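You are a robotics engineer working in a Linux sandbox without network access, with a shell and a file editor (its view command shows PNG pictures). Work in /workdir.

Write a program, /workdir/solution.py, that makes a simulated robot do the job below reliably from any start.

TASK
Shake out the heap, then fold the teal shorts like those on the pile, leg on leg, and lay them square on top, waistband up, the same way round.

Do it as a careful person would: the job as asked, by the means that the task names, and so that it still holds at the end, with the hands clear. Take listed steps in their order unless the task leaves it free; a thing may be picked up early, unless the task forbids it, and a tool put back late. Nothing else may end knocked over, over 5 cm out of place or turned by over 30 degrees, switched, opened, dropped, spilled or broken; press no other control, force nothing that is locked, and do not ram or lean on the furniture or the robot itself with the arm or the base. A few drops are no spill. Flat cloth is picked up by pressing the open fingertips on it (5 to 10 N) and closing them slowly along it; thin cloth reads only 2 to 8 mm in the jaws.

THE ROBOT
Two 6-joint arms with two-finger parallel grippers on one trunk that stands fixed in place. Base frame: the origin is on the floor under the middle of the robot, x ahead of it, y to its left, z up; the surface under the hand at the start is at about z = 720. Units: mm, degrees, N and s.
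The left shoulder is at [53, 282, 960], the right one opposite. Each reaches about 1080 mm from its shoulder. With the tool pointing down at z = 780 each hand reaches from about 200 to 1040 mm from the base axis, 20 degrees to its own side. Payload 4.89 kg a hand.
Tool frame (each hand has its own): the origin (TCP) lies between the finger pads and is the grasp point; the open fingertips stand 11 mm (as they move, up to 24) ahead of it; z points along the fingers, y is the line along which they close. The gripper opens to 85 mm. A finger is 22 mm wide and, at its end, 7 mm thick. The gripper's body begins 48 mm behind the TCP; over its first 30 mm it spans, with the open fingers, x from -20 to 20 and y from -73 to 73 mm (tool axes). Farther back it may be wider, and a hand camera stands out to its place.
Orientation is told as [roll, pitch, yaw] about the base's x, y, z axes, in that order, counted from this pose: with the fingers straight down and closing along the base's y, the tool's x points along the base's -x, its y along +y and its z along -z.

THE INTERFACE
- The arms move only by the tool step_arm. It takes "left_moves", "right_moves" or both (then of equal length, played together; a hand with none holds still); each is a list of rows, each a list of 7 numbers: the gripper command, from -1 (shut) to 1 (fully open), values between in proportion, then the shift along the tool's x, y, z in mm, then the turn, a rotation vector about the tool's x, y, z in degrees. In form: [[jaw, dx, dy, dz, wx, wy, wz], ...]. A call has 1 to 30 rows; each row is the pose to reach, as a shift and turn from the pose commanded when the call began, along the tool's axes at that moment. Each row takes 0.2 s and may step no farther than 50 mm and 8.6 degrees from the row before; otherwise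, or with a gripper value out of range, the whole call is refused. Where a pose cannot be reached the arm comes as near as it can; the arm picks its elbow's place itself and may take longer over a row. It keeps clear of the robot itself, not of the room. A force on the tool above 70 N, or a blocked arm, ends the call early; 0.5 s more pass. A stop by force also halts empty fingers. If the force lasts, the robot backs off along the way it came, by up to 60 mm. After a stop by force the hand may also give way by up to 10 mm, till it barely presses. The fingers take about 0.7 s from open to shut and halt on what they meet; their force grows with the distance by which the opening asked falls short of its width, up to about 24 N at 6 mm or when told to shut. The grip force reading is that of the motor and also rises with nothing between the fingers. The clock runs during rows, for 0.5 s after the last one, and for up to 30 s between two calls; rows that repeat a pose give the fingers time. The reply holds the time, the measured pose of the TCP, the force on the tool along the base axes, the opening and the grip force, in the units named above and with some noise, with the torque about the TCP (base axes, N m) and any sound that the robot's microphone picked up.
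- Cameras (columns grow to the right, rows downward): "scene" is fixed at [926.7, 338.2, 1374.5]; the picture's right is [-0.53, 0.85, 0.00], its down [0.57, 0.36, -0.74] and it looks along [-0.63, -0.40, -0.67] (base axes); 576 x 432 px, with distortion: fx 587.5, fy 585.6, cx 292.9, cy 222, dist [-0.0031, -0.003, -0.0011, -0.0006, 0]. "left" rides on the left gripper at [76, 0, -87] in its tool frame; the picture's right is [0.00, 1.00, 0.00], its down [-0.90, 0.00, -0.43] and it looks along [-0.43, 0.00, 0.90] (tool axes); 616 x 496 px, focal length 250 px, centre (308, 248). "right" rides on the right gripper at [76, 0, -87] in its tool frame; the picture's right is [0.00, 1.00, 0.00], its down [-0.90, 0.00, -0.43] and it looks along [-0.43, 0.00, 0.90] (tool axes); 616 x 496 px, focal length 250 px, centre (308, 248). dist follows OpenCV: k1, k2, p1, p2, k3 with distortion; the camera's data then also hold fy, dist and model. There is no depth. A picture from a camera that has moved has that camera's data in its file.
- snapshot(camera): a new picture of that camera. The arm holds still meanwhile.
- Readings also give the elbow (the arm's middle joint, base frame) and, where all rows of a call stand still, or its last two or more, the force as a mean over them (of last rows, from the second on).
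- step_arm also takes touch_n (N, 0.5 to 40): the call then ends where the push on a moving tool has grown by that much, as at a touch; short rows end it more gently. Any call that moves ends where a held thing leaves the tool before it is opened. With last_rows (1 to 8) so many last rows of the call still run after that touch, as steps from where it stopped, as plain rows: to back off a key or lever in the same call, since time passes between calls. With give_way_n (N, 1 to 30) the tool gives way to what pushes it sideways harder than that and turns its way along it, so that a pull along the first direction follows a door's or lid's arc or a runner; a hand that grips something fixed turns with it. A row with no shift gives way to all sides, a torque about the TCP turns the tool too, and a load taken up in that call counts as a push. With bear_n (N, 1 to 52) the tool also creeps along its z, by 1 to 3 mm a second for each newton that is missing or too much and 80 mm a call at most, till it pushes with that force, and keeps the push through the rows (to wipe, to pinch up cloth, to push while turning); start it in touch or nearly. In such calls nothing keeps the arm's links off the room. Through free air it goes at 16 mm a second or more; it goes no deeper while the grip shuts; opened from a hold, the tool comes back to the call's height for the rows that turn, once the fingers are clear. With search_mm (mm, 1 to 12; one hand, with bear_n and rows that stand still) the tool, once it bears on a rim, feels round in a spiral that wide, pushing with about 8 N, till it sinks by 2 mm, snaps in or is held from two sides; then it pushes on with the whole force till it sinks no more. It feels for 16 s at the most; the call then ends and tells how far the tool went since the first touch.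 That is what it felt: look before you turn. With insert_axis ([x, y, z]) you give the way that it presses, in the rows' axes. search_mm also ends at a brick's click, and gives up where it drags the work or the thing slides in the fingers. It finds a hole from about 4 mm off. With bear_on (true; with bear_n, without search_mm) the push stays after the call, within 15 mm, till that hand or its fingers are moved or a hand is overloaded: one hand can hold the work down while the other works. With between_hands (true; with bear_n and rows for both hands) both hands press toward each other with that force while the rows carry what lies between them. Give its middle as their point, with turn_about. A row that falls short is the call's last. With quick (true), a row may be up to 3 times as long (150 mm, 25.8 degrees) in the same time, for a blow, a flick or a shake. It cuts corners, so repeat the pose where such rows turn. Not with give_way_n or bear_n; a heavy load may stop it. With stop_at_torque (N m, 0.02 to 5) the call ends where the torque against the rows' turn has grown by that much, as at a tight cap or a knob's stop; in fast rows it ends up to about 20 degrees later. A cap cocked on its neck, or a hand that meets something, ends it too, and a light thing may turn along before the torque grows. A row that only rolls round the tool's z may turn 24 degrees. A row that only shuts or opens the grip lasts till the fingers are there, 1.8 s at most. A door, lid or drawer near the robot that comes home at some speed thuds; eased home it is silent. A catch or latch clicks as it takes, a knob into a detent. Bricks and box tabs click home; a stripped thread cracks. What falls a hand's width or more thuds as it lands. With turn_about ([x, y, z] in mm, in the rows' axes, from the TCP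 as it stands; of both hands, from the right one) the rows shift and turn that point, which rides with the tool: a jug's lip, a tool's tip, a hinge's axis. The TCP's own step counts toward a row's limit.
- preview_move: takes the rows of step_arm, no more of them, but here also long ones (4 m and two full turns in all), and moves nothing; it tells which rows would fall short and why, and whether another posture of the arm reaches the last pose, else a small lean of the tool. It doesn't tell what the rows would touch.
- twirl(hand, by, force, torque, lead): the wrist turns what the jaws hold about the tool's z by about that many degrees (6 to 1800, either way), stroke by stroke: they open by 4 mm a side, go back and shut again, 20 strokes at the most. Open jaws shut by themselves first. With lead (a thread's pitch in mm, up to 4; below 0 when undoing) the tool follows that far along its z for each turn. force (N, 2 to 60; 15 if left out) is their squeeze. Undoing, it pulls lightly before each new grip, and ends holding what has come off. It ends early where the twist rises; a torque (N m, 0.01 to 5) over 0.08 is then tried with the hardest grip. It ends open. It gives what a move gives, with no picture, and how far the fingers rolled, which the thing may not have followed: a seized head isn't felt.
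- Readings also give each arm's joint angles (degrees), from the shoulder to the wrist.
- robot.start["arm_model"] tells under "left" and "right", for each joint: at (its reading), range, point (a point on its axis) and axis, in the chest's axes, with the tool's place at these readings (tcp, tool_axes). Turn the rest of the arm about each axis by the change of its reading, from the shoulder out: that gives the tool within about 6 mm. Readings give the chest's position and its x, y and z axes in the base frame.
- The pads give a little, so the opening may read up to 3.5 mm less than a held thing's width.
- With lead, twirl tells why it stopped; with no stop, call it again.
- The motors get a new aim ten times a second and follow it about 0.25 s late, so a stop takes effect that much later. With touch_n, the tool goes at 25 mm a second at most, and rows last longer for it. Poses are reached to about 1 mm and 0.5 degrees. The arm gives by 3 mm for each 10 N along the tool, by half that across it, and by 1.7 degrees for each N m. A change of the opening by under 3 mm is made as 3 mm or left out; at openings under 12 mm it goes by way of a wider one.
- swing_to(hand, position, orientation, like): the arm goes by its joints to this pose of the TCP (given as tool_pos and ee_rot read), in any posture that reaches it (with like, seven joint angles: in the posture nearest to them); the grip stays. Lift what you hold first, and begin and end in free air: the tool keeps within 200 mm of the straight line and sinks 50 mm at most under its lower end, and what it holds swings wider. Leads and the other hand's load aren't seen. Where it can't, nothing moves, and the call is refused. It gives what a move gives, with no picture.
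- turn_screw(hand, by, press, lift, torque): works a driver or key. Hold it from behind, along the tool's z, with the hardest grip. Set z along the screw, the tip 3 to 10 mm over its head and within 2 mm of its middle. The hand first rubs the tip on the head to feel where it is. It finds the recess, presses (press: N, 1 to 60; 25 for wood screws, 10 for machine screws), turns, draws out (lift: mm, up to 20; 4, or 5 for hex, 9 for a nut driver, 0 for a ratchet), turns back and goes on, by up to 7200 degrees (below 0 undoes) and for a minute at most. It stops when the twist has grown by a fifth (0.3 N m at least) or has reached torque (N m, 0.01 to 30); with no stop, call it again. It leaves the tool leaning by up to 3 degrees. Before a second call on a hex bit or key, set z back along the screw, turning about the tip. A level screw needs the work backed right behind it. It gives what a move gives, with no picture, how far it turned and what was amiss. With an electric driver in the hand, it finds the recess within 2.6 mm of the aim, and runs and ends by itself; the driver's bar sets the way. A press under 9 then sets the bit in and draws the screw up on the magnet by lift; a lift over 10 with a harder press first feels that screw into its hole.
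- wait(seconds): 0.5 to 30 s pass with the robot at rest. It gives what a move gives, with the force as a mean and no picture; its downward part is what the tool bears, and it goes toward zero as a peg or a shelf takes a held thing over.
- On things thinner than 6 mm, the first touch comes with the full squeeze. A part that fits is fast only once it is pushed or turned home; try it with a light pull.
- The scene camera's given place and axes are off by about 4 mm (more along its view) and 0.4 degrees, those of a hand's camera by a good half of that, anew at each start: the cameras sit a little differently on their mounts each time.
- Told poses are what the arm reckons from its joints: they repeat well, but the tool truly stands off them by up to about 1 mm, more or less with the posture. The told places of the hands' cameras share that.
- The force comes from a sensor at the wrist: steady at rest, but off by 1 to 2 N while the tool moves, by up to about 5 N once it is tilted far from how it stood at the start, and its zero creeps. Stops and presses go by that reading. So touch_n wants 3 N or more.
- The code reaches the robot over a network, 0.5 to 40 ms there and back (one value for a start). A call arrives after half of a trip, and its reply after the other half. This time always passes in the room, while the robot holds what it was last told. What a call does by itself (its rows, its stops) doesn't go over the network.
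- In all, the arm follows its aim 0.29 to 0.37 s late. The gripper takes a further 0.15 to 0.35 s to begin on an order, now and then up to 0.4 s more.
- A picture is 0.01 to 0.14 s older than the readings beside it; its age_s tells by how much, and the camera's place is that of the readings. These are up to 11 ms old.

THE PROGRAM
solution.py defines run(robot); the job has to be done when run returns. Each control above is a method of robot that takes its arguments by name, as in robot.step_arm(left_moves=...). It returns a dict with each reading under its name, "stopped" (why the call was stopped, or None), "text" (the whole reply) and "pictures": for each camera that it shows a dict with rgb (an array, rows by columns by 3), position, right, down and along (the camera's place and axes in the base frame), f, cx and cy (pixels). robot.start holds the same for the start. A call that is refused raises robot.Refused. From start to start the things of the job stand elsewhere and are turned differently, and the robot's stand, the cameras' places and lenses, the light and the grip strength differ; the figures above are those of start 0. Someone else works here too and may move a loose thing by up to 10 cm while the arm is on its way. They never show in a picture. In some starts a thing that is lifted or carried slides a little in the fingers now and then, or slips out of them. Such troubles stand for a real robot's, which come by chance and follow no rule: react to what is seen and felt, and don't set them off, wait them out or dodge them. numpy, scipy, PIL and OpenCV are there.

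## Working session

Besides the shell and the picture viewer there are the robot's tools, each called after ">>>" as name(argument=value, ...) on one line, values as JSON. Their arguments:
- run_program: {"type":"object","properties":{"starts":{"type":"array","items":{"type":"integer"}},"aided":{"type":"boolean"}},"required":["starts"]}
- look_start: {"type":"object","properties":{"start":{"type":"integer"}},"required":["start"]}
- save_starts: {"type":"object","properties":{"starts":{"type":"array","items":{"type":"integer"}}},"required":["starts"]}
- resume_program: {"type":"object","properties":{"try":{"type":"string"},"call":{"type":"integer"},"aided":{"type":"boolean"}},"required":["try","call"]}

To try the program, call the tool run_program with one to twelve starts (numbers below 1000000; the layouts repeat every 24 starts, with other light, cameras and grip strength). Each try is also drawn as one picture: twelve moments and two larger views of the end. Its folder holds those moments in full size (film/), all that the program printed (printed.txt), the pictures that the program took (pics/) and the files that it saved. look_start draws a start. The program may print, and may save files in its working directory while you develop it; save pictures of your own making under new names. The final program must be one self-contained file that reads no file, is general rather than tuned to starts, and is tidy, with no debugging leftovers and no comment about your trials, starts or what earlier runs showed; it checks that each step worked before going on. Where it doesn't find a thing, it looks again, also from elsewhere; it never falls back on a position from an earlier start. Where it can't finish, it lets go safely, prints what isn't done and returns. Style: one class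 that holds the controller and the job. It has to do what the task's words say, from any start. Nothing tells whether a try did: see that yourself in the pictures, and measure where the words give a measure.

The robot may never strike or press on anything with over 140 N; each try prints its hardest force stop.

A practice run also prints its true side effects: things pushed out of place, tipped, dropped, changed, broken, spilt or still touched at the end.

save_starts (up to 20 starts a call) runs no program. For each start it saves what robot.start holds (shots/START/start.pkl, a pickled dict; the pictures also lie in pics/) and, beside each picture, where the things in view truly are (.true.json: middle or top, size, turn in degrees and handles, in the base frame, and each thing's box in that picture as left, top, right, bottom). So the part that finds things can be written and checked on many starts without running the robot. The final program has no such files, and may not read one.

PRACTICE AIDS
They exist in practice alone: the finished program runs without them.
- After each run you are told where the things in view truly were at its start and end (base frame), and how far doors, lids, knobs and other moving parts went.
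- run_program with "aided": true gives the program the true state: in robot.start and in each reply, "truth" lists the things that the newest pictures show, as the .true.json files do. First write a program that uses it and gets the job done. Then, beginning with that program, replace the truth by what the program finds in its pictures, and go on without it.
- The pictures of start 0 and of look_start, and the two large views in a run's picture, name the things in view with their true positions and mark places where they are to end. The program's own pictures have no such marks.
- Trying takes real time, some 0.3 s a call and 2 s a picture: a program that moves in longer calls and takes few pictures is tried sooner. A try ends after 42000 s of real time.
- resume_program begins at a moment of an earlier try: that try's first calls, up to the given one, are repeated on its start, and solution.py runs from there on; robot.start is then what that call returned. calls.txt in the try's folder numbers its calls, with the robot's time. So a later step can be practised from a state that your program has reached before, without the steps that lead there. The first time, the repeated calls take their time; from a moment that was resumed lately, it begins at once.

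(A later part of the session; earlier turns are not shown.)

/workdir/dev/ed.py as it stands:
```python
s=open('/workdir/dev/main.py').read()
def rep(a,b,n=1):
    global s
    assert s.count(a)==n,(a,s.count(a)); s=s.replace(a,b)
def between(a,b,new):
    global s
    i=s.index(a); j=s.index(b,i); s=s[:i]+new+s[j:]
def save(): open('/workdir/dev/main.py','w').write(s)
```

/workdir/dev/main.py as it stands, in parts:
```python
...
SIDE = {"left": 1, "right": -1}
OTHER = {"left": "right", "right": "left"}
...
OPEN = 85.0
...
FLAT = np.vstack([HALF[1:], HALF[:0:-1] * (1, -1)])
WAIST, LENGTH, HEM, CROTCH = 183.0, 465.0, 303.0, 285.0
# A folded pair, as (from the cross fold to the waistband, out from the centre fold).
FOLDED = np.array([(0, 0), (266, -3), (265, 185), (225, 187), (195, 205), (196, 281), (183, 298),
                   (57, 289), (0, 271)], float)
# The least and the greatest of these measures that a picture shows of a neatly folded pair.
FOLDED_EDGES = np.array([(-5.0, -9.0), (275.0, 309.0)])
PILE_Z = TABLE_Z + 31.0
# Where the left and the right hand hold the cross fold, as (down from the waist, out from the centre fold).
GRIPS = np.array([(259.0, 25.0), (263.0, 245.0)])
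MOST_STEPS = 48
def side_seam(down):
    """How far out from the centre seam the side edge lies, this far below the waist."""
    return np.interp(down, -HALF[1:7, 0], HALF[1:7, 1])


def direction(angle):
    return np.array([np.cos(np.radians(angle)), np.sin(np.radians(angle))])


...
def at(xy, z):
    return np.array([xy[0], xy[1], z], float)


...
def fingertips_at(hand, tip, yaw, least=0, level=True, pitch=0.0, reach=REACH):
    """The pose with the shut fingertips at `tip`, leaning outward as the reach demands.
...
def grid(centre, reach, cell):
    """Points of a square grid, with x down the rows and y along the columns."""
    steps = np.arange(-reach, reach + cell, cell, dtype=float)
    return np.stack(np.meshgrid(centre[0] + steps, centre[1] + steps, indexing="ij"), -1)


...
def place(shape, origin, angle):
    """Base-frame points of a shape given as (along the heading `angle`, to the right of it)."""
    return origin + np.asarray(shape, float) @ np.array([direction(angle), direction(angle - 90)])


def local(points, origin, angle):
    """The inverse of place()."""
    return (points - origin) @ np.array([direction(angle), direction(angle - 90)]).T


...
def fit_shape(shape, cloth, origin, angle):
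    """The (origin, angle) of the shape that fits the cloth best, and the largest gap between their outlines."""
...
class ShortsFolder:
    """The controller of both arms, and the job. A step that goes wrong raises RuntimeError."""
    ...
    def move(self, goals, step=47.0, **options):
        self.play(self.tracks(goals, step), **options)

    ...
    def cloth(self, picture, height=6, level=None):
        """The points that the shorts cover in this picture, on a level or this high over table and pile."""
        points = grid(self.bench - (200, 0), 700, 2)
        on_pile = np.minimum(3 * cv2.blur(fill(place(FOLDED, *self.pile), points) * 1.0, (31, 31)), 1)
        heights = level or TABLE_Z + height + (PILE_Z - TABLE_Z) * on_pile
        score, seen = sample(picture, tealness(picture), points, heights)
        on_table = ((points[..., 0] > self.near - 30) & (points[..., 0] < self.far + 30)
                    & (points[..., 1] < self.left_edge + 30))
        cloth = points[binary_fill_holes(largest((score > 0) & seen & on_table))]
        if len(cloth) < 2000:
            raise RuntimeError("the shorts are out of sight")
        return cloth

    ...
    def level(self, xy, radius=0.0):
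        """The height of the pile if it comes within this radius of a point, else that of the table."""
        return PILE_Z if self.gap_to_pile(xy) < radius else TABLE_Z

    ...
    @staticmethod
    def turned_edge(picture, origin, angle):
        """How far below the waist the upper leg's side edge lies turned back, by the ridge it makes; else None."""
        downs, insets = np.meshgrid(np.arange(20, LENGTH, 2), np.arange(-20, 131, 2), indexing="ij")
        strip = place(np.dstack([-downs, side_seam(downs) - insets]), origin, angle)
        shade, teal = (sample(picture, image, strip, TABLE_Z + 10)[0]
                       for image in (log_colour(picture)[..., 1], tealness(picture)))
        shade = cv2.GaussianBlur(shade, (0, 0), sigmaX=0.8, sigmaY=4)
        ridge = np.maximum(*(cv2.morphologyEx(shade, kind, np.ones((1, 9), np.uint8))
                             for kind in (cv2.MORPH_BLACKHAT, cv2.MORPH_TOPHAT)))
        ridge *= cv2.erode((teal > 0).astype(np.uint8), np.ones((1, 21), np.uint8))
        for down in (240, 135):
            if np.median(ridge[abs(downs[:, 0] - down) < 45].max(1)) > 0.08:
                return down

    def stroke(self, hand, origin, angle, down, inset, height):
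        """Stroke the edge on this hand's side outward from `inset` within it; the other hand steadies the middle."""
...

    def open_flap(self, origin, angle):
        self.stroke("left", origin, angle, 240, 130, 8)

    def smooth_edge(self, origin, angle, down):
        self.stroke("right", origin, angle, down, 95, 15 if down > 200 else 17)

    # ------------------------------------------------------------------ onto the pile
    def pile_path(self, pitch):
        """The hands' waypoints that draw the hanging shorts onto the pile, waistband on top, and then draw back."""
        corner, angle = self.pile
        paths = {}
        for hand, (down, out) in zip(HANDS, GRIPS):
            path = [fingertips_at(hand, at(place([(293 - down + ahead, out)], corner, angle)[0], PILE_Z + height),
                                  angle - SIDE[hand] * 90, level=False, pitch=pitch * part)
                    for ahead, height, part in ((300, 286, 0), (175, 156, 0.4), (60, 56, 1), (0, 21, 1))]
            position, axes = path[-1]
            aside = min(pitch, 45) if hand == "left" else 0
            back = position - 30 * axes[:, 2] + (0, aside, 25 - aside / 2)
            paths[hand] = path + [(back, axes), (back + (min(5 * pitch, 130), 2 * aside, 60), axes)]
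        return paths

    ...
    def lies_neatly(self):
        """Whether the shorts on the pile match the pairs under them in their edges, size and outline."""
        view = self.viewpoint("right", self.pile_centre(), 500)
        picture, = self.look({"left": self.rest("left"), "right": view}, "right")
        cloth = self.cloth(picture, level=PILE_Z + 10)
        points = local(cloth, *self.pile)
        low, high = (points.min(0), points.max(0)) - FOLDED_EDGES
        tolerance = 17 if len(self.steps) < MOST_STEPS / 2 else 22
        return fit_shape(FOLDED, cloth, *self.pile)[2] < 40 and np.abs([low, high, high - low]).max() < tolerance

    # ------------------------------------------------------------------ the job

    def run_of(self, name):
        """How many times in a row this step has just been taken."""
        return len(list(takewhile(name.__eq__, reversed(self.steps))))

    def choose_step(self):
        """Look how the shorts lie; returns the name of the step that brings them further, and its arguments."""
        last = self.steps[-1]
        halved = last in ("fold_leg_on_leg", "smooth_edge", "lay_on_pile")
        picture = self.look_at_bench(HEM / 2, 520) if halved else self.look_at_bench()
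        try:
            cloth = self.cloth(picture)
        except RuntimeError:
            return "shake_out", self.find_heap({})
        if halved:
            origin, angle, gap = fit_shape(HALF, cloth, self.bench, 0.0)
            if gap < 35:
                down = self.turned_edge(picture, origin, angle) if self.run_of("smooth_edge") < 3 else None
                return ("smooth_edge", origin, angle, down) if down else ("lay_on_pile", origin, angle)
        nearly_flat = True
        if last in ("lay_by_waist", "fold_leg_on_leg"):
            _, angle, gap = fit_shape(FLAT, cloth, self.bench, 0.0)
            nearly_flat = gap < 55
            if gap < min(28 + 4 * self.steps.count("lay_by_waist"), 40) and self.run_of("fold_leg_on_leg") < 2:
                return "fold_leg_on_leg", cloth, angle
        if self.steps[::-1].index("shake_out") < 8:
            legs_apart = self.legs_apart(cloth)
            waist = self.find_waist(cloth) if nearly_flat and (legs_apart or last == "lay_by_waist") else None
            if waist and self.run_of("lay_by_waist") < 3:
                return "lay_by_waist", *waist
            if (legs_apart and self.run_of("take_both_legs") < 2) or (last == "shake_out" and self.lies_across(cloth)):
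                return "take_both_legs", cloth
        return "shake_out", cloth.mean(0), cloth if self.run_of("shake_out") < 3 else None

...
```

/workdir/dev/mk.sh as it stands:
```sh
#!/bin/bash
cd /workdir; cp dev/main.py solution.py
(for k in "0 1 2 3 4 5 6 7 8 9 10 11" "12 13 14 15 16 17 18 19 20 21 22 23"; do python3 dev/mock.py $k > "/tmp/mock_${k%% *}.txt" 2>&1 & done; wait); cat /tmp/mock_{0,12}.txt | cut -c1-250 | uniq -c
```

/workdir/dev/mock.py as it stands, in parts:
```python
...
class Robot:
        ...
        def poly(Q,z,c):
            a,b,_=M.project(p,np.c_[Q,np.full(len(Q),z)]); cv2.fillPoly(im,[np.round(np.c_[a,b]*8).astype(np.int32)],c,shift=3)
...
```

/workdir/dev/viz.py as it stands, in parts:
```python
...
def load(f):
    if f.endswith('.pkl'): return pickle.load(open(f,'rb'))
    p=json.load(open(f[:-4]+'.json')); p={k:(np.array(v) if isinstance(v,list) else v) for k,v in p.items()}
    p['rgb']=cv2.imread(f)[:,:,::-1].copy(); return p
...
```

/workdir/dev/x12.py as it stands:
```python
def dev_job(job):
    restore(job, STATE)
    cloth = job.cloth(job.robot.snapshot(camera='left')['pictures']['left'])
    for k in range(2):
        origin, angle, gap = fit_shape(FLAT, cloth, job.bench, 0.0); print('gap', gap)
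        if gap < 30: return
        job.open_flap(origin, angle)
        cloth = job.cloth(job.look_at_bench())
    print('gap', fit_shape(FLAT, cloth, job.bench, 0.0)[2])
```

View /workdir/pics/m.png

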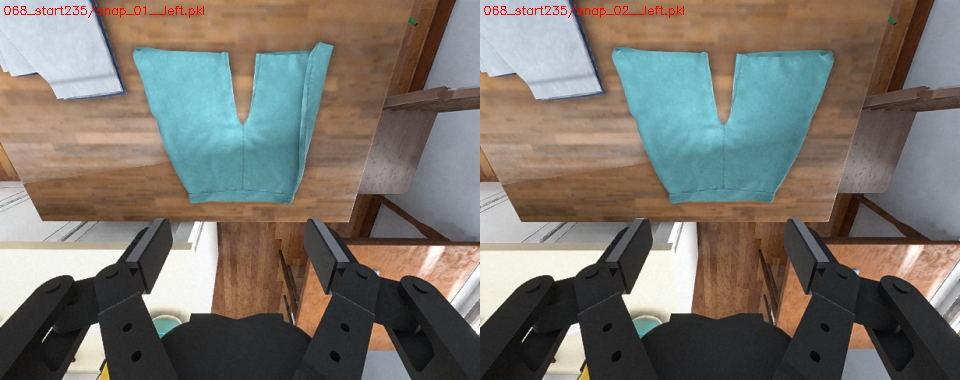

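```bash
cd /workdir; cat > /tmp/e.py <<'EOF'
exec(open('/workdir/dev/ed.py').read())
rep('''WAIST, LENGTH, HEM, CROTCH = 183.0, 465.0, 303.0, 285.0
''','''WAIST, LENGTH, HEM, CROTCH = 183.0, 465.0, 303.0, 285.0
# The flat shorts with the flare of their left side turned over.
FLAPPED = np.column_stack([FLAT[:, 0], np.maximum(FLAT[:, 1], FLAT[:, 0] / 9 - WAIST)])
''')
rep('''FOLDED_EDGES = np.array([(-5.0, -9.0), (275.0, 309.0)])
''','''FOLDED_EDGES = np.array([(-5.0, -9.0), (275.0, 309.0)])
# How far the cloth may reach beyond each of these.
LEEWAY = np.array([(13.0, 12.0), (9.0, 10.0)])
''')
rep('''    def turned_edge(picture, origin, angle):
        """How far below the waist the upper leg's side edge lies turned back, by the ridge it makes; else None."""
''','''    def turned_edge(picture, origin, angle, margin):
        """How far below the waist the upper leg's side is turned back by over `margin`, making a ridge; else None."""
''')
rep("np.ones((1, 21), np.uint8))","np.ones((1, margin + 1), np.uint8))")
rep('''    def open_flap(self, origin, angle):
''','''    def open_flap(self, origin, angle):
        """Turn out the left side of the flat shorts."""
''')
rep('''    def smooth_edge(self, origin, angle, down):
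''','''    def smooth_edge(self, origin, angle, down):
        """Turn out the side of the upper leg."""
''')
rep("293 - down + ahead","292 - down + ahead")
between('        tolerance = 17 if','    # ------------------------------------------------------------------ the job','''        slack = 0 if len(self.steps) < MOST_STEPS * 0.6 else 4
        return (fit_shape(FOLDED, cloth, *self.pile)[2] < 40 and np.abs([low, high, high - low]).max() < 18 + slack
                and ((-low, high) < LEEWAY + slack).all())

''')
between('''            if gap < 35:
                down =''','''        if self.steps[::-1]''','''            if gap < 35:
                may_stroke = self.run_of("smooth_edge") < 3
                down = self.turned_edge(picture, origin, angle, 20 if may_stroke else 36)
                if not down:
                    ear = max(local(cloth, origin, angle)[:, 0].max() - 12, 0)
                    return "lay_on_pile", origin + ear / 2 * direction(angle), angle
                if may_stroke:
                    return "smooth_edge", origin, angle, down
        spread, nearly_flat = last in ("lay_by_waist", "open_flap"), True
        if spread or last == "fold_leg_on_leg":
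            origin, angle, gap = fit_shape(FLAT, cloth, self.bench, 0.0)
            nearly_flat = gap < 55
            if gap < min(28 + 4 * self.steps.count("lay_by_waist"), 40) and self.run_of("fold_leg_on_leg") < 2:
                return "fold_leg_on_leg", cloth, angle
            if fit_shape(FLAPPED, cloth, origin, angle)[2] < min(gap - 10, 50) and self.run_of("open_flap") < 2:
                return "open_flap", origin, angle
''')
rep('''if nearly_flat and (legs_apart or last == "lay_by_waist") else None''','''if nearly_flat and (legs_apart or spread) else None''')
save()
EOF
python3 /tmp/e.py; sed -n '/def lies_neatly/,/def work/p' dev/main.py; awk 'length>120' dev/main.py; cat dev/mock.py
cat > /tmp/t.py <<'EOF'
import sys,numpy as np,pickle; sys.path.insert(0,'/workdir/dev')
import main as M
for e in pickle.load(open('/workdir/dev/rid.pkl','rb')):
    if e['kind']=='half': print(e['name'],[M.ShortsFolder.turned_edge(e['pic'],e['o'],e['a'],m) for m in (20,30,36,44)])
EOF
python3 /tmp/t.py
```

```text
    def lies_neatly(self):
        """Whether the shorts on the pile match the pairs under them in their edges, size and outline."""
        view = self.viewpoint("right", self.pile_centre(), 500)
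        picture, = self.look({"left": self.rest("left"), "right": view}, "right")
        cloth = self.cloth(picture, level=PILE_Z + 10)
        points = local(cloth, *self.pile)
        low, high = (points.min(0), points.max(0)) - FOLDED_EDGES
        slack = 0 if len(self.steps) < MOST_STEPS * 0.6 else 4
        return (fit_shape(FOLDED, cloth, *self.pile)[2] < 40 and np.abs([low, high, high - low]).max() < 18 + slack
                and ((-low, high) < LEEWAY + slack).all())

    # ------------------------------------------------------------------ the job

    def run_of(self, name):
        """How many times in a row this step has just been taken."""
        return len(list(takewhile(name.__eq__, reversed(self.steps))))

    def choose_step(self):
        """Look how the shorts lie; returns the name of the step that brings them further, and its arguments."""
        last = self.steps[-1]
        halved = last in ("fold_leg_on_leg", "smooth_edge", "lay_on_pile")
        picture = self.look_at_bench(HEM / 2, 520) if halved else self.look_at_bench()
        try:
            cloth = self.cloth(picture)
        except RuntimeError:
            return "shake_out", self.find_heap({})
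        if halved:
            origin, angle, gap = fit_shape(HALF, cloth, self.bench, 0.0)
            if gap < 35:
                may_stroke = self.run_of("smooth_edge") < 3
                down = self.turned_edge(picture, origin, angle, 20 if may_stroke else 36)
                if not down:
                    ear = max(local(cloth, origin, angle)[:, 0].max() - 12, 0)
                    return "lay_on_pile", origin + ear / 2 * direction(angle), angle
                if may_stroke:
                    return "smooth_edge", origin, angle, down
        spread, nearly_flat = last in ("lay_by_waist", "open_flap"), True
        if spread or last == "fold_leg_on_leg":
            origin, angle, gap = fit_shape(FLAT, cloth, self.bench, 0.0)
            nearly_flat = gap < 55
            if gap < min(28 + 4 * self.steps.count("lay_by_waist"), 40) and self.run_of("fold_leg_on_leg") < 2:
                return "fold_leg_on_leg", cloth, angle
            if fit_shape(FLAPPED, cloth, origin, angle)[2] < min(gap - 10, 50) and self.run_of("open_flap") < 2:
                return "open_flap", origin, angle
        if self.steps[::-1].index("shake_out") < 8:
            legs_apart = self.legs_apart(cloth)
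            waist = self.find_waist(cloth) if nearly_flat and (legs_apart or spread) else None
            if waist and self.run_of("lay_by_waist") < 3:
                return "lay_by_waist", *waist
            if (legs_apart and self.run_of("take_both_legs") < 2) or (last == "shake_out" and self.lies_across(cloth)):
                return "take_both_legs", cloth
        return "shake_out", cloth.mean(0), cloth if self.run_of("shake_out") < 3 else None

    def work(self):
"""dry run of solution.py: kinematics and crude pictures only"""
import sys,re,pickle,os,numpy as np,cv2
from scipy.spatial.transform import Rotation as Rot
os.makedirs('/tmp/mock',exist_ok=True); os.chdir('/tmp/mock'); sys.path.insert(0,'/workdir'); sys.dont_write_bytecode=True
import solution as M
PILES=eval(re.search(r'PILES = (.*)',open('/workdir/dev/base.py').read()).group(1)); PILES[19]=[335,-306,-83]
TAB={0:(170,680),1:(364,582),2:(216,580),4:(116,535),5:(112,535),6:(268,585),7:(168,472),8:(116,530),9:(168,485),11:(168,513),12:(210,250),18:(300,930)}
rng=np.random.default_rng(0); TEX=cv2.GaussianBlur(rng.normal(0,1,(900,900)).astype(np.float32),(0,0),2.5)*0.9
class Refused(Exception): pass
class Robot:
    Refused=Refused
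    def __init__(s,no):
        s.start=pickle.load(open(f'/workdir/shots/{no}/start.pkl','rb')); s.t=0; s.job=None
        px,py,yaw=PILES[no]; s.near,s.left=TAB.get(no,(px-230,py+940)); s.pile=(np.array([px,py])-M.place([(134,152)],0,yaw+90)[0],yaw+90)
        s.p={h:np.array(s.start[h+'_tool_pos'],float) for h in M.HANDS}; s.R={h:Rot.from_euler('xyz',s.start[h+'_ee_rot'],degrees=True).as_matrix()@M.tool(0) for h in M.HANDS}; s.j={h:1 for h in M.HANDS}
        s.state='heap'; s.heap=None; s.warn=[]; s.calls=0
    def stack(s):
        f=sys._getframe(); out=[]
        while f:
            out.append(f.f_code.co_name)
            if isinstance(f.f_locals.get('self'),M.ShortsFolder): s.job=f.f_locals['self']
            if f.f_code.co_name=='survey' and 'heap' in f.f_locals: s.heap=f.f_locals['heap']
            f=f.f_back
        return out
    def poses(s,h,rows): return [(s.p[h]+s.R[h]@r[1:4],s.R[h]@Rot.from_rotvec(r[4:],degrees=True).as_matrix(),r[0]) for r in rows]
    def bad(s,h,p,R):
        o,u=M.span(h,p,R[:,:]); return np.hypot(o,u)>812 or (o<148 and u<250)
    def preview_move(s,**k):
        return {'text':'would fall short' if any(s.bad(h,p,R) for h in M.HANDS if h+'_moves' in k for p,R,_ in s.poses(h,k[h+'_moves'])) else 'ok'}
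    def step_arm(s,**k):
        st=s.stack(); n={len(k[h+'_moves']) for h in M.HANDS if h+'_moves' in k}; assert len(n)==1 and max(n)<=30; s.t+=0.2*max(n)+0.5; q=3 if k.get('quick') else 1; s.calls+=1
        where=[x for x in st[1:] if x not in ('play','move','look','step_arm','g','<genexpr>','<listcomp>')][:2]
        for h in M.HANDS:
            for p,R,j in s.poses(h,k.get(h+'_moves',[])):
                assert -1<=j<=1 and np.linalg.norm(p-s.p[h])<=50*q and np.degrees(Rot.from_matrix(s.R[h].T@R).magnitude())<=8.6*q,(h,p,s.p[h])
                s.p[h],s.R[h],s.j[h]=p,R,j
                w=None
                if s.bad(h,p,R): w='reach'
                if (p+R@[76,0,-87])[2]<760 or (p+24*R[:,2])[2]<715: w='low'
                if w and not any(x[:3]==(w,h,where) for x in s.warn): s.warn.append((w,h,where,p.round().tolist(),np.round(M.span(h,p,R)).tolist()))
        for name,state in (('lay_by_ends','hem'),('lay_by_waist','flat'),('waist_variant','flat'),('fold_leg_on_leg','half'),('lay_on_pile','done'),('draw_leg_in','in')):
            if name in st and ('release' in st or name=='lay_on_pile' and 'set_gap' in st): s.state=state
        if 'shake_and_trail' in st and 'shake' in st: s.L=360 if s.state!='trail' else 590; s.state='trail'
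        r={'t':s.t,'stopped':None,'text':''}
        for h in M.HANDS:
            r[h+'_tool_pos']=s.p[h].tolist(); r[h+'_ee_rot']=Rot.from_matrix(s.R[h]@M.tool(0)).as_euler('xyz',degrees=True).tolist(); r[h+'_width']=max((s.j[h]+1)*42.5,2.5+(5 if 'lay_on_pile' in st else 0)); r[h+'_ft_force']=[0,0,0]
        return r
    def snapshot(s,camera):
        st=s.stack(); R=s.R[camera]; p=dict(position=s.p[camera]+R@[76,0,-87],right=R@[0,1,0],down=R@[-.902,0,-.431],along=R@[-.431,0,.902],f=250.,cx=308.,cy=248.,rgb=np.zeros((496,616,3)))
        v,u=np.indices((496,616)); d=p['along']+((u-308)/250)[...,None]*p['right']+((v-248)/250)[...,None]*p['down']
        hit=lambda z:(p['position']+d*((z-p['position'][2])/np.minimum(d[...,2],-1e-3))[...,None])[...,:2]
        X=hit(720); on=(X[...,0]>s.near)&(X[...,0]<s.near+800)&(X[...,1]<s.left)&(X[...,1]>s.left-1200); X=np.where(on[...,None],X,hit(0))
        t=cv2.remap(TEX,(X[...,0]/4%899).astype(np.float32),(X[...,1]/4%899).astype(np.float32),1); im=np.clip((1+t)[...,None]*np.array([180,130,85.])*np.where(on,1,.8)[...,None],0,255).astype(np.uint8)
        def poly(Q,z,c):
            a,b,_=M.project(p,np.c_[Q,np.full(len(Q),z)]); cv2.fillPoly(im,[np.round(np.c_[a,b]*8).astype(np.int32)],c,shift=3)
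        if np.all((np.c_[M.place(M.FOLDED,*s.pile),np.full(9,751)]-p['position'])@p['along']>20): poly(M.place(M.FOLDED,*s.pile),751,(190,190,195))
        T=(90,150,150); b=s.job.bench
        if s.state=='heap': poly(s.heap+np.array([M.direction(a)*115 for a in range(0,360,20)]),760,T)
        if s.state=='flat': poly(M.place(M.FLAT,b,0),726,T)
        if s.state=='in': poly(M.place(M.FLAT+np.c_[0*M.FLAT[:,0],np.where(M.FLAT[:,1]<-50,-M.FLAT[:,0]/465*np.clip(np.linalg.norm(b+(-465,303)-(60,-420))-990,60,190),0)],b,0),726,T)
        if s.state=='hem': poly(M.place(np.array([(0,183),(-50,186),(-420,300),(-290,0),(-420,-300),(-50,-186),(0,-183)]),b-(60,0),0),726,T)
        if s.state=='half' and not (s.j['left']<0 and s.j['right']<0): poly(M.place(M.HALF,b,0),730,T)
        if s.state=='done' and s.j['left']>-1: poly(M.place(M.FOLDED,*s.pile),770,T)
        if s.state=='trail':
            h=M.OTHER[camera]; poly(s.p[h][:2]+np.array([(0,0),(120,s.L-110),(10,s.L),(-120,s.L-110)])*[1,-M.SIDE[h]],730,T)
        p['rgb']=im; return {'pictures':{camera:p}}
for no in map(int,sys.argv[1:]) if sys.argv[1:] else range(24):
    r=Robot(no); M.run(r); print(no,r.state,int(r.t),r.calls,r.job.bench.round(),*r.warn)
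058_start224 208 [None, None, None, None]
058_start225 208 [None, None, None, None]
058_start226 273 [240, 240, 240, 240]
058_start226 286 [None, None, None, None]
058_start227 202 [None, None, None, None]
058_start228 159 [None, None, None, None]
058_start229 307 [240, 240, 240, 240]
058_start229 320 [None, None, None, None]
058_start230 312 [240, 240, 240, 240]
058_start230 325 [240, 240, 240, 240]
058_start230 339 [240, None, None, None]
058_start230 353 [240, None, None, None]
058_start231 190 [135, None, None, None]
058_start231 204 [None, None, None, None]
058_start232 265 [None, None, None, None]
058_start232 582 [240, 240, 240, 135]
058_start232 595 [None, None, None, None]
058_start233 158 [240, None, None, None]
058_start233 173 [None, None, None, None]
058_start234 373 [240, 240, 240, 240]
058_start234 387 [240, 240, 240, 240]
058_start234 400 [240, 240, 240, 240]
058_start234 414 [240, 240, 240, 240]
058_start235 1026 [240, None, None, None]
058_start235 1039 [None, None, None, None]
```

```bash
cd /workdir; python3 - <<'EOF'
s=open('dev/mock.py').read()
s=s.replace("('lay_by_waist','flat'),","('lay_by_waist','flap'),")
s=s.replace("        if 'shake_and_trail' in st and","        if 'open_flap' in st and 'touch_n' in k: s.state='flat'\n        if 'shake_and_trail' in st and")
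s=s.replace("        if s.state=='in':","        if s.state=='flap': poly(M.place(M.FLAPPED,b,0),726,T)\n        if s.state=='in':")
open('dev/mock.py','w').write(s)
EOF
time dev/mk.sh
```

```text
      2 Trying again: the arms can't reach the left side of the shorts
      1 Done: the shorts lie folded on the pile.
      1 0 done 212 115 [875.  47.] ('low', 'right', ['stroke', 'open_flap'], [610.0, 283.0, 732.0], [735.0, -12.0]) ('low', 'left', ['stroke', 'open_flap'], [611.0, 444.0, 739.0], [437.0, 23.0])
      1 Done: the shorts lie folded on the pile.
      1 1 done 164 87 [850. 110.] ('low', 'right', ['stroke', 'open_flap'], [610.0, 130.0, 732.0], [624.0, -8.0])
      1 Done: the shorts lie folded on the pile.
      1 2 done 163 87 [850. 145.] ('low', 'right', ['stroke', 'open_flap'], [610.0, 166.0, 732.0], [648.0, -9.0])
      1 Done: the shorts lie folded on the pile.
      1 3 done 160 87 [875.  91.] ('low', 'right', ['stroke', 'open_flap'], [636.0, 113.0, 732.0], [632.0, -7.0])
      1 Done: the shorts lie folded on the pile.
      1 4 done 160 84 [820.  78.] ('low', 'right', ['stroke', 'open_flap'], [580.0, 98.0, 732.0], [579.0, -8.0])
      1 Done: the shorts lie folded on the pile.
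      1 5 done 159 84 [816. 110.] ('low', 'right', ['stroke', 'open_flap'], [576.0, 131.0, 732.0], [599.0, -9.0])
      1 Done: the shorts lie folded on the pile.
      1 6 done 163 87 [850. 175.] ('low', 'right', ['stroke', 'open_flap'], [610.0, 196.0, 732.0], [670.0, -10.0]) ('low', 'left', ['stroke', 'open_flap'], [611.0, 357.0, 739.0], [435.0, 21.0])
      1 Done: the shorts lie folded on the pile.
      1 7 done 158 84 [850.  79.] ('low', 'right', ['stroke', 'open_flap'], [610.0, 100.0, 732.0], [603.0, -8.0])
      1 Done: the shorts lie folded on the pile.
      1 8 done 158 84 [820. 102.] ('low', 'right', ['stroke', 'open_flap'], [580.0, 123.0, 732.0], [596.0, -9.0])
      1 Done: the shorts lie folded on the pile.
      1 9 done 162 87 [850. 106.] ('low', 'right', ['stroke', 'open_flap'], [610.0, 126.0, 732.0], [621.0, -8.0])
      1 Done: the shorts lie folded on the pile.
      1 10 done 163 87 [840. 249.] ('low', 'right', ['stroke', 'open_flap'], [600.0, 270.0, 732.0], [718.0, -12.0]) ('low', 'left', ['stroke', 'open_flap'], [601.0, 431.0, 739.0], [426.0, 23.0])
      1 Done: the shorts lie folded on the pile.
      1 11 done 163 87 [850. 150.] ('low', 'right', ['stroke', 'open_flap'], [610.0, 171.0, 732.0], [652.0, -9.0]) ('low', 'left', ['stroke', 'open_flap'], [611.0, 332.0, 739.0], [437.0, 20.0])
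     24 Trying again: a hand would come too near to the furniture
      1 Not done: the shorts are not folded and not on the pile.
      1 12 flap 1422 673 [ 850. -114.] ('low', 'right', ['stroke', 'open_flap'], [610.0, -93.0, 732.0], [495.0, -1.0])
      1 Done: the shorts lie folded on the pile.
      1 13 done 162 87 [850.  60.] ('low', 'right', ['stroke', 'open_flap'], [610.0, 80.0, 732.0], [591.0, -7.0])
      1 Done: the shorts lie folded on the pile.
      1 14 done 163 87 [850. 197.] ('low', 'right', ['stroke', 'open_flap'], [610.0, 218.0, 732.0], [686.0, -10.0]) ('low', 'left', ['stroke', 'open_flap'], [611.0, 379.0, 739.0], [434.0, 22.0])
      1 Done: the shorts lie folded on the pile.
      1 15 done 162 87 [850. 114.] ('low', 'right', ['stroke', 'open_flap'], [610.0, 134.0, 732.0], [627.0, -9.0])
      1 Done: the shorts lie folded on the pile.
      1 16 done 164 87 [850. 151.] ('low', 'right', ['stroke', 'open_flap'], [610.0, 171.0, 732.0], [652.0, -9.0]) ('low', 'left', ['stroke', 'open_flap'], [611.0, 333.0, 739.0], [437.0, 20.0])
      1 Done: the shorts lie folded on the pile.
      1 17 done 163 87 [850. 138.] ('low', 'right', ['stroke', 'open_flap'], [610.0, 159.0, 732.0], [644.0, -9.0])
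      1 Done: the shorts lie folded on the pile.
      1 18 done 160 87 [850. 196.] ('low', 'right', ['stroke', 'open_flap'], [610.0, 218.0, 732.0], [686.0, -11.0]) ('low', 'left', ['stroke', 'open_flap'], [611.0, 379.0, 739.0], [435.0, 22.0])
      1 Done: the shorts lie folded on the pile.
      1 19 done 163 87 [808. 200.] ('low', 'right', ['stroke', 'open_flap'], [568.0, 220.0, 732.0], [659.0, -11.0]) ('low', 'left', ['stroke', 'open_flap'], [569.0, 382.0, 739.0], [391.0, 22.0])
      1 Done: the shorts lie folded on the pile.
      1 20 done 163 87 [812. 200.] ('low', 'right', ['stroke', 'open_flap'], [572.0, 220.0, 732.0], [662.0, -11.0]) ('low', 'left', ['stroke', 'open_flap'], [573.0, 382.0, 739.0], [395.0, 22.0])
      1 Done: the shorts lie folded on the pile.
      1 21 done 163 87 [850. 216.] ('low', 'right', ['stroke', 'open_flap'], [610.0, 236.0, 732.0], [700.0, -11.0]) ('low', 'left', ['stroke', 'open_flap'], [611.0, 398.0, 739.0], [434.0, 22.0])
      1 Done: the shorts lie folded on the pile.
      1 22 done 162 87 [914. 143.] ('low', 'right', ['stroke', 'open_flap'], [674.0, 163.0, 732.0], [694.0, -8.0])
      1 Done: the shorts lie folded on the pile.
      1 23 done 163 87 [840. 200.] ('low', 'right', ['stroke', 'open_flap'], [600.0, 221.0, 732.0], [681.0, -11.0]) ('low', 'left', ['stroke', 'open_flap'], [601.0, 382.0, 739.0], [424.0, 22.0])
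real	0m41.718s
user	1m2.308s
sys	0m5.019s
```

```bash
cd /workdir; cat > /tmp/e.py <<'EOF'
exec(open('/workdir/dev/ed.py').read())
between('    def stroke(self','    # ------------------------------------------------------------------ onto the pile','''    def stroke(self, stroker, origin, angle, down, first, last, height):
        """Stroke outward on this hand's side, from `first` to `last`, while the other hand steadies the middle."""
        def pose(hand, out, rise):
            spot = place([(-down, -SIDE[stroker] * out)], origin, angle)[0]
            tip = at(spot, self.level(spot, 55) + rise)
            axes = fingertips_at(hand, tip, angle - SIDE[hand] * 90, 15)[1]
            return tip - 11 * axes[:, 2], axes, OPEN

        helper = OTHER[stroker]
        self.move({helper: [pose(helper, 25, rise) for rise in (90, 25, height / 2)],
                   stroker: [pose(stroker, first, rise) for rise in (90, 30, height + 3)]})
        self.move({stroker: [pose(stroker, out, height) for out in (first + 15, last)]}, touch_n=8)
        for hand in (stroker, helper):
            slacken = 25 * direction(angle - SIDE[hand] * 90)
            self.move({hand: (self.position[hand] + at(slacken, 55),)})

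    def open_flap(self, origin, angle):
        """Turn out the left side of the flat shorts."""
        self.stroke("left", origin, angle, 240, 135, side_seam(240) - 8, 8)

    def smooth_edge(self, origin, angle, down):
        """Turn out the side of the upper leg."""
        edge = side_seam(down)
        self.stroke("right", origin, angle, down, max(edge - 95, 133), edge + 8, 15 if down > 200 else 17)

''')
save()
EOF
python3 /tmp/e.py; dev/mk.sh | cut -c1-70 | grep -v "Done:"; cat dev/main.py dev/hook.py dev/state235.txt dev/x12.py > solution.py
```

```text
      2 Trying again: the arms can't reach the left side of the shorts
      1 0 done 212 115 [875.  47.] ('low', 'right', ['stroke', 'open_f
      1 1 done 164 87 [850. 110.] ('low', 'right', ['stroke', 'open_fl
      1 2 done 163 87 [850. 145.] ('low', 'right', ['stroke', 'open_fl
      1 3 done 160 87 [875.  91.] ('low', 'right', ['stroke', 'open_fl
      1 4 done 160 84 [820.  78.] ('low', 'right', ['stroke', 'open_fl
      1 5 done 159 84 [816. 110.] ('low', 'right', ['stroke', 'open_fl
      1 6 done 163 87 [850. 175.] ('low', 'right', ['stroke', 'open_fl
      1 7 done 158 84 [850.  79.] ('low', 'right', ['stroke', 'open_fl
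      1 8 done 158 84 [820. 102.] ('low', 'right', ['stroke', 'open_fl
      1 9 done 162 87 [850. 106.] ('low', 'right', ['stroke', 'open_fl
      1 10 done 163 87 [840. 249.] ('low', 'right', ['stroke', 'open_f
      1 11 done 162 87 [850. 150.] ('low', 'right', ['stroke', 'open_f
      5 Trying again: the shorts do not lie neatly on the pile
      1 12 done 957 512 [ 850. -114.] ('low', 'right', ['stroke', 'ope
      1 13 done 162 87 [850.  60.] ('low', 'right', ['stroke', 'open_f
      1 14 done 163 87 [850. 197.] ('low', 'right', ['stroke', 'open_f
      1 15 done 162 87 [850. 114.] ('low', 'right', ['stroke', 'open_f
      1 16 done 164 87 [850. 151.] ('low', 'right', ['stroke', 'open_f
      1 17 done 163 87 [850. 138.] ('low', 'right', ['stroke', 'open_f
      1 18 done 160 87 [850. 196.] ('low', 'right', ['stroke', 'open_f
      1 19 done 163 87 [808. 200.] ('low', 'right', ['stroke', 'open_f
      1 20 done 163 87 [812. 200.] ('low', 'right', ['stroke', 'open_f
      1 21 done 162 87 [850. 216.] ('low', 'right', ['stroke', 'open_f
      1 22 done 162 87 [914. 143.] ('low', 'right', ['stroke', 'open_f
      1 23 done 163 87 [840. 200.] ('low', 'right', ['stroke', 'open_f
```

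>>> resume_program(try="062_start235", call=132)

```text
start 235: the program ran to its end; ended at 197 s after 27 calls; force stops 0; side effects: none; picture: runs/069_start235/film.png
truly, at the start (base frame, mm): teal shorts middle [577.0, 116.0, 752.0], its own corners (two of the hem, then the upper outer ends) [[568.0, 164.0, 721.0], [469.0, 113.0, 721.0], [498.0, 1.0, 725.0], [634.0, 33.0, 723.0]], the middle of its top edge [514.0, 62.0, 721.0], 18% lying open; folded grey shorts middle [335.0, -306.0, 744.0], turned -83.0 degrees; folded blue shorts middle [326.0, -306.0, 728.0], turned -84.0 degrees
truly, at the end (base frame, mm): teal shorts middle [587.0, 209.0, 724.0], its own corners (two of the hem, then the upper outer ends) [[346.0, 495.0, 739.0], [350.0, -77.0, 731.0], [820.0, 25.0, 732.0], [818.0, 388.0, 731.0]], the middle of its top edge [823.0, 208.0, 722.0], 94% lying open; folded grey shorts middle [335.0, -306.0, 744.0], turned -83.0 degrees; folded blue shorts middle [326.0, -306.0, 728.0], turned -84.0 degrees
gap 65.55506353079603
gap 53.48770614597801
gap 15.488496569770893
```

```bash
cd /workdir; cat > /tmp/e.py <<'EOF'
exec(open('/workdir/dev/ed.py').read())
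rep('''        self.stroke("left", origin, angle, 240, 135, side_seam(240) - 8, 8)
''','''        room = self.left_edge - 95 - origin[1]
        self.stroke("left", origin, angle, 240, 135, min(side_seam(240) + 12, room), 8)
''')
save()
EOF
python3 /tmp/e.py; cat > /tmp/t.py <<'EOF'
import sys,numpy as np,pickle; sys.path.insert(0,'/workdir/dev')
import main as M
for e in pickle.load(open('/workdir/dev/rid.pkl','rb')):
    if e['kind']=='final':
        P=M.place(M.FOLDED,*e['pile']); print(e['name'],e['bench'].round(),(P.min(0)-(e['bench']-(200,0))).round())
EOF
python3 /tmp/t.py; grep PILES dev/base.py | head -1
```

```text
058_start224 [824. 107.] [-394. -657.]
058_start225 [850. 105.] [-392. -680.]
058_start226 [820. 243.] [-418. -657.]
058_start227 [850. 143.] [-396. -654.]
058_start228 [ 850. -123.] [-352. -724.]
058_start229 [850.  60.] [-338. -700.]
058_start230 [850. 195.] [-346. -659.]
058_start231 [850. 115.] [-356. -678.]
058_start232 [850. 151.] [-359. -659.]
058_start233 [850. 135.] [-306. -654.]
058_start234 [850. 202.] [-238. -417.]
058_start235 [804. 200.] [-415. -656.]
PILES = {0: [417.0, -249.0, -74.0], 1: [599.0, -413.0, -98.0], 2: [473.0, -381.0, -81.0], 3: [409.0, -184.0, -85.0], 4: [309.0, -432.0, -89.0], 5: [339.0, -402.0, -93.0], 6: [501.0, -356.0, -79.0], 7: [373.0, -434.0, -88.0], 8: [366.0, -404.0, -91.0], 9: [417.0, -421.0, -101.0], 10: [366.0, -259.0, -76.0], 11: [393.0, -359.0, -90.0], 12: [463.0, -694.0, -75.0], 13: [468.0, -489.0, -100.0], 14: [447.0, -318.0, -86.0], 15: [447.0, -411.0, -99.0], 16: [439.0, -367.0, -85.0], 17: [484.0, -373.0, -89.0], 18: [554.0, -70.0, -92.0], 20: [338.0, -301.0, -96.0], 21: [470.0, -293.0, -75.0], 22: [660.0, -373.0, -87.0], 23: [366.0, -304.0, -93.0], 19: [300, -270, -85]}
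```

```bash
cd /workdir; cat > /tmp/e.py <<'EOF'
exec(open('/workdir/dev/ed.py').read())
rep("grid(self.bench - (200, 0), 700, 2)","grid(self.bench - (200, 60), 760, 2)")
save()
EOF
python3 /tmp/e.py; dev/mk.sh | cut -c1-60 | grep -v "Done:"; awk 'length>120' dev/main.py; python3 dev/wid.py runs/058_start22[89]; python3 -m pyflakes solution.py 2>&1 | head; cp dev/main.py dev/main_v9.py; cmp solution.py dev/main.py
```

```text
      2 Trying again: the arms can't reach the left side of 
      1 0 done 212 115 [875.  47.] ('low', 'right', ['stroke
      1 1 done 164 87 [850. 110.] ('low', 'right', ['stroke'
      1 2 done 164 87 [850. 145.] ('low', 'right', ['stroke'
      1 3 done 160 87 [875.  91.] ('low', 'right', ['stroke'
      1 4 done 160 84 [820.  78.] ('low', 'right', ['stroke'
      1 5 done 159 84 [816. 110.] ('low', 'right', ['stroke'
      1 6 done 163 87 [850. 175.] ('low', 'right', ['stroke'
      1 7 done 158 84 [850.  79.] ('low', 'right', ['stroke'
      1 8 done 158 84 [820. 102.] ('low', 'right', ['stroke'
      1 9 done 162 87 [850. 106.] ('low', 'right', ['stroke'
      1 10 done 163 87 [840. 249.] ('low', 'right', ['stroke
      1 11 done 162 87 [850. 150.] ('low', 'right', ['stroke
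      1 12 done 164 87 [ 850. -114.] ('low', 'right', ['stro
      1 13 done 162 87 [850.  60.] ('low', 'right', ['stroke
      1 14 done 163 87 [850. 197.] ('low', 'right', ['stroke
      1 15 done 162 87 [850. 114.] ('low', 'right', ['stroke
      1 16 done 164 87 [850. 151.] ('low', 'right', ['stroke
      1 17 done 163 87 [850. 138.] ('low', 'right', ['stroke
      1 18 done 160 87 [850. 196.] ('low', 'right', ['stroke
      1 19 done 163 87 [808. 200.] ('low', 'right', ['stroke
      1 20 done 163 87 [812. 200.] ('low', 'right', ['stroke
      1 21 done 162 87 [850. 216.] ('low', 'right', ['stroke
      1 22 done 163 87 [914. 143.] ('low', 'right', ['stroke
      1 23 done 163 87 [840. 200.] ('low', 'right', ['stroke
058_start228 half: fold [1. 0. 6.] hem out 313 W 313 top 24 bottom -473 | low [-5.  1.] high [ 5. -8.] size [10. -9.] gap 12 notch 13
058_start229 half: fold [2. 2. 3.] hem out 303 W 303 top 6 bottom -473 | low [ 2. -0.] high [-5. -6.] size [-7. -6.] gap 14 notch 14
python3.13: No module named pyflakes
```

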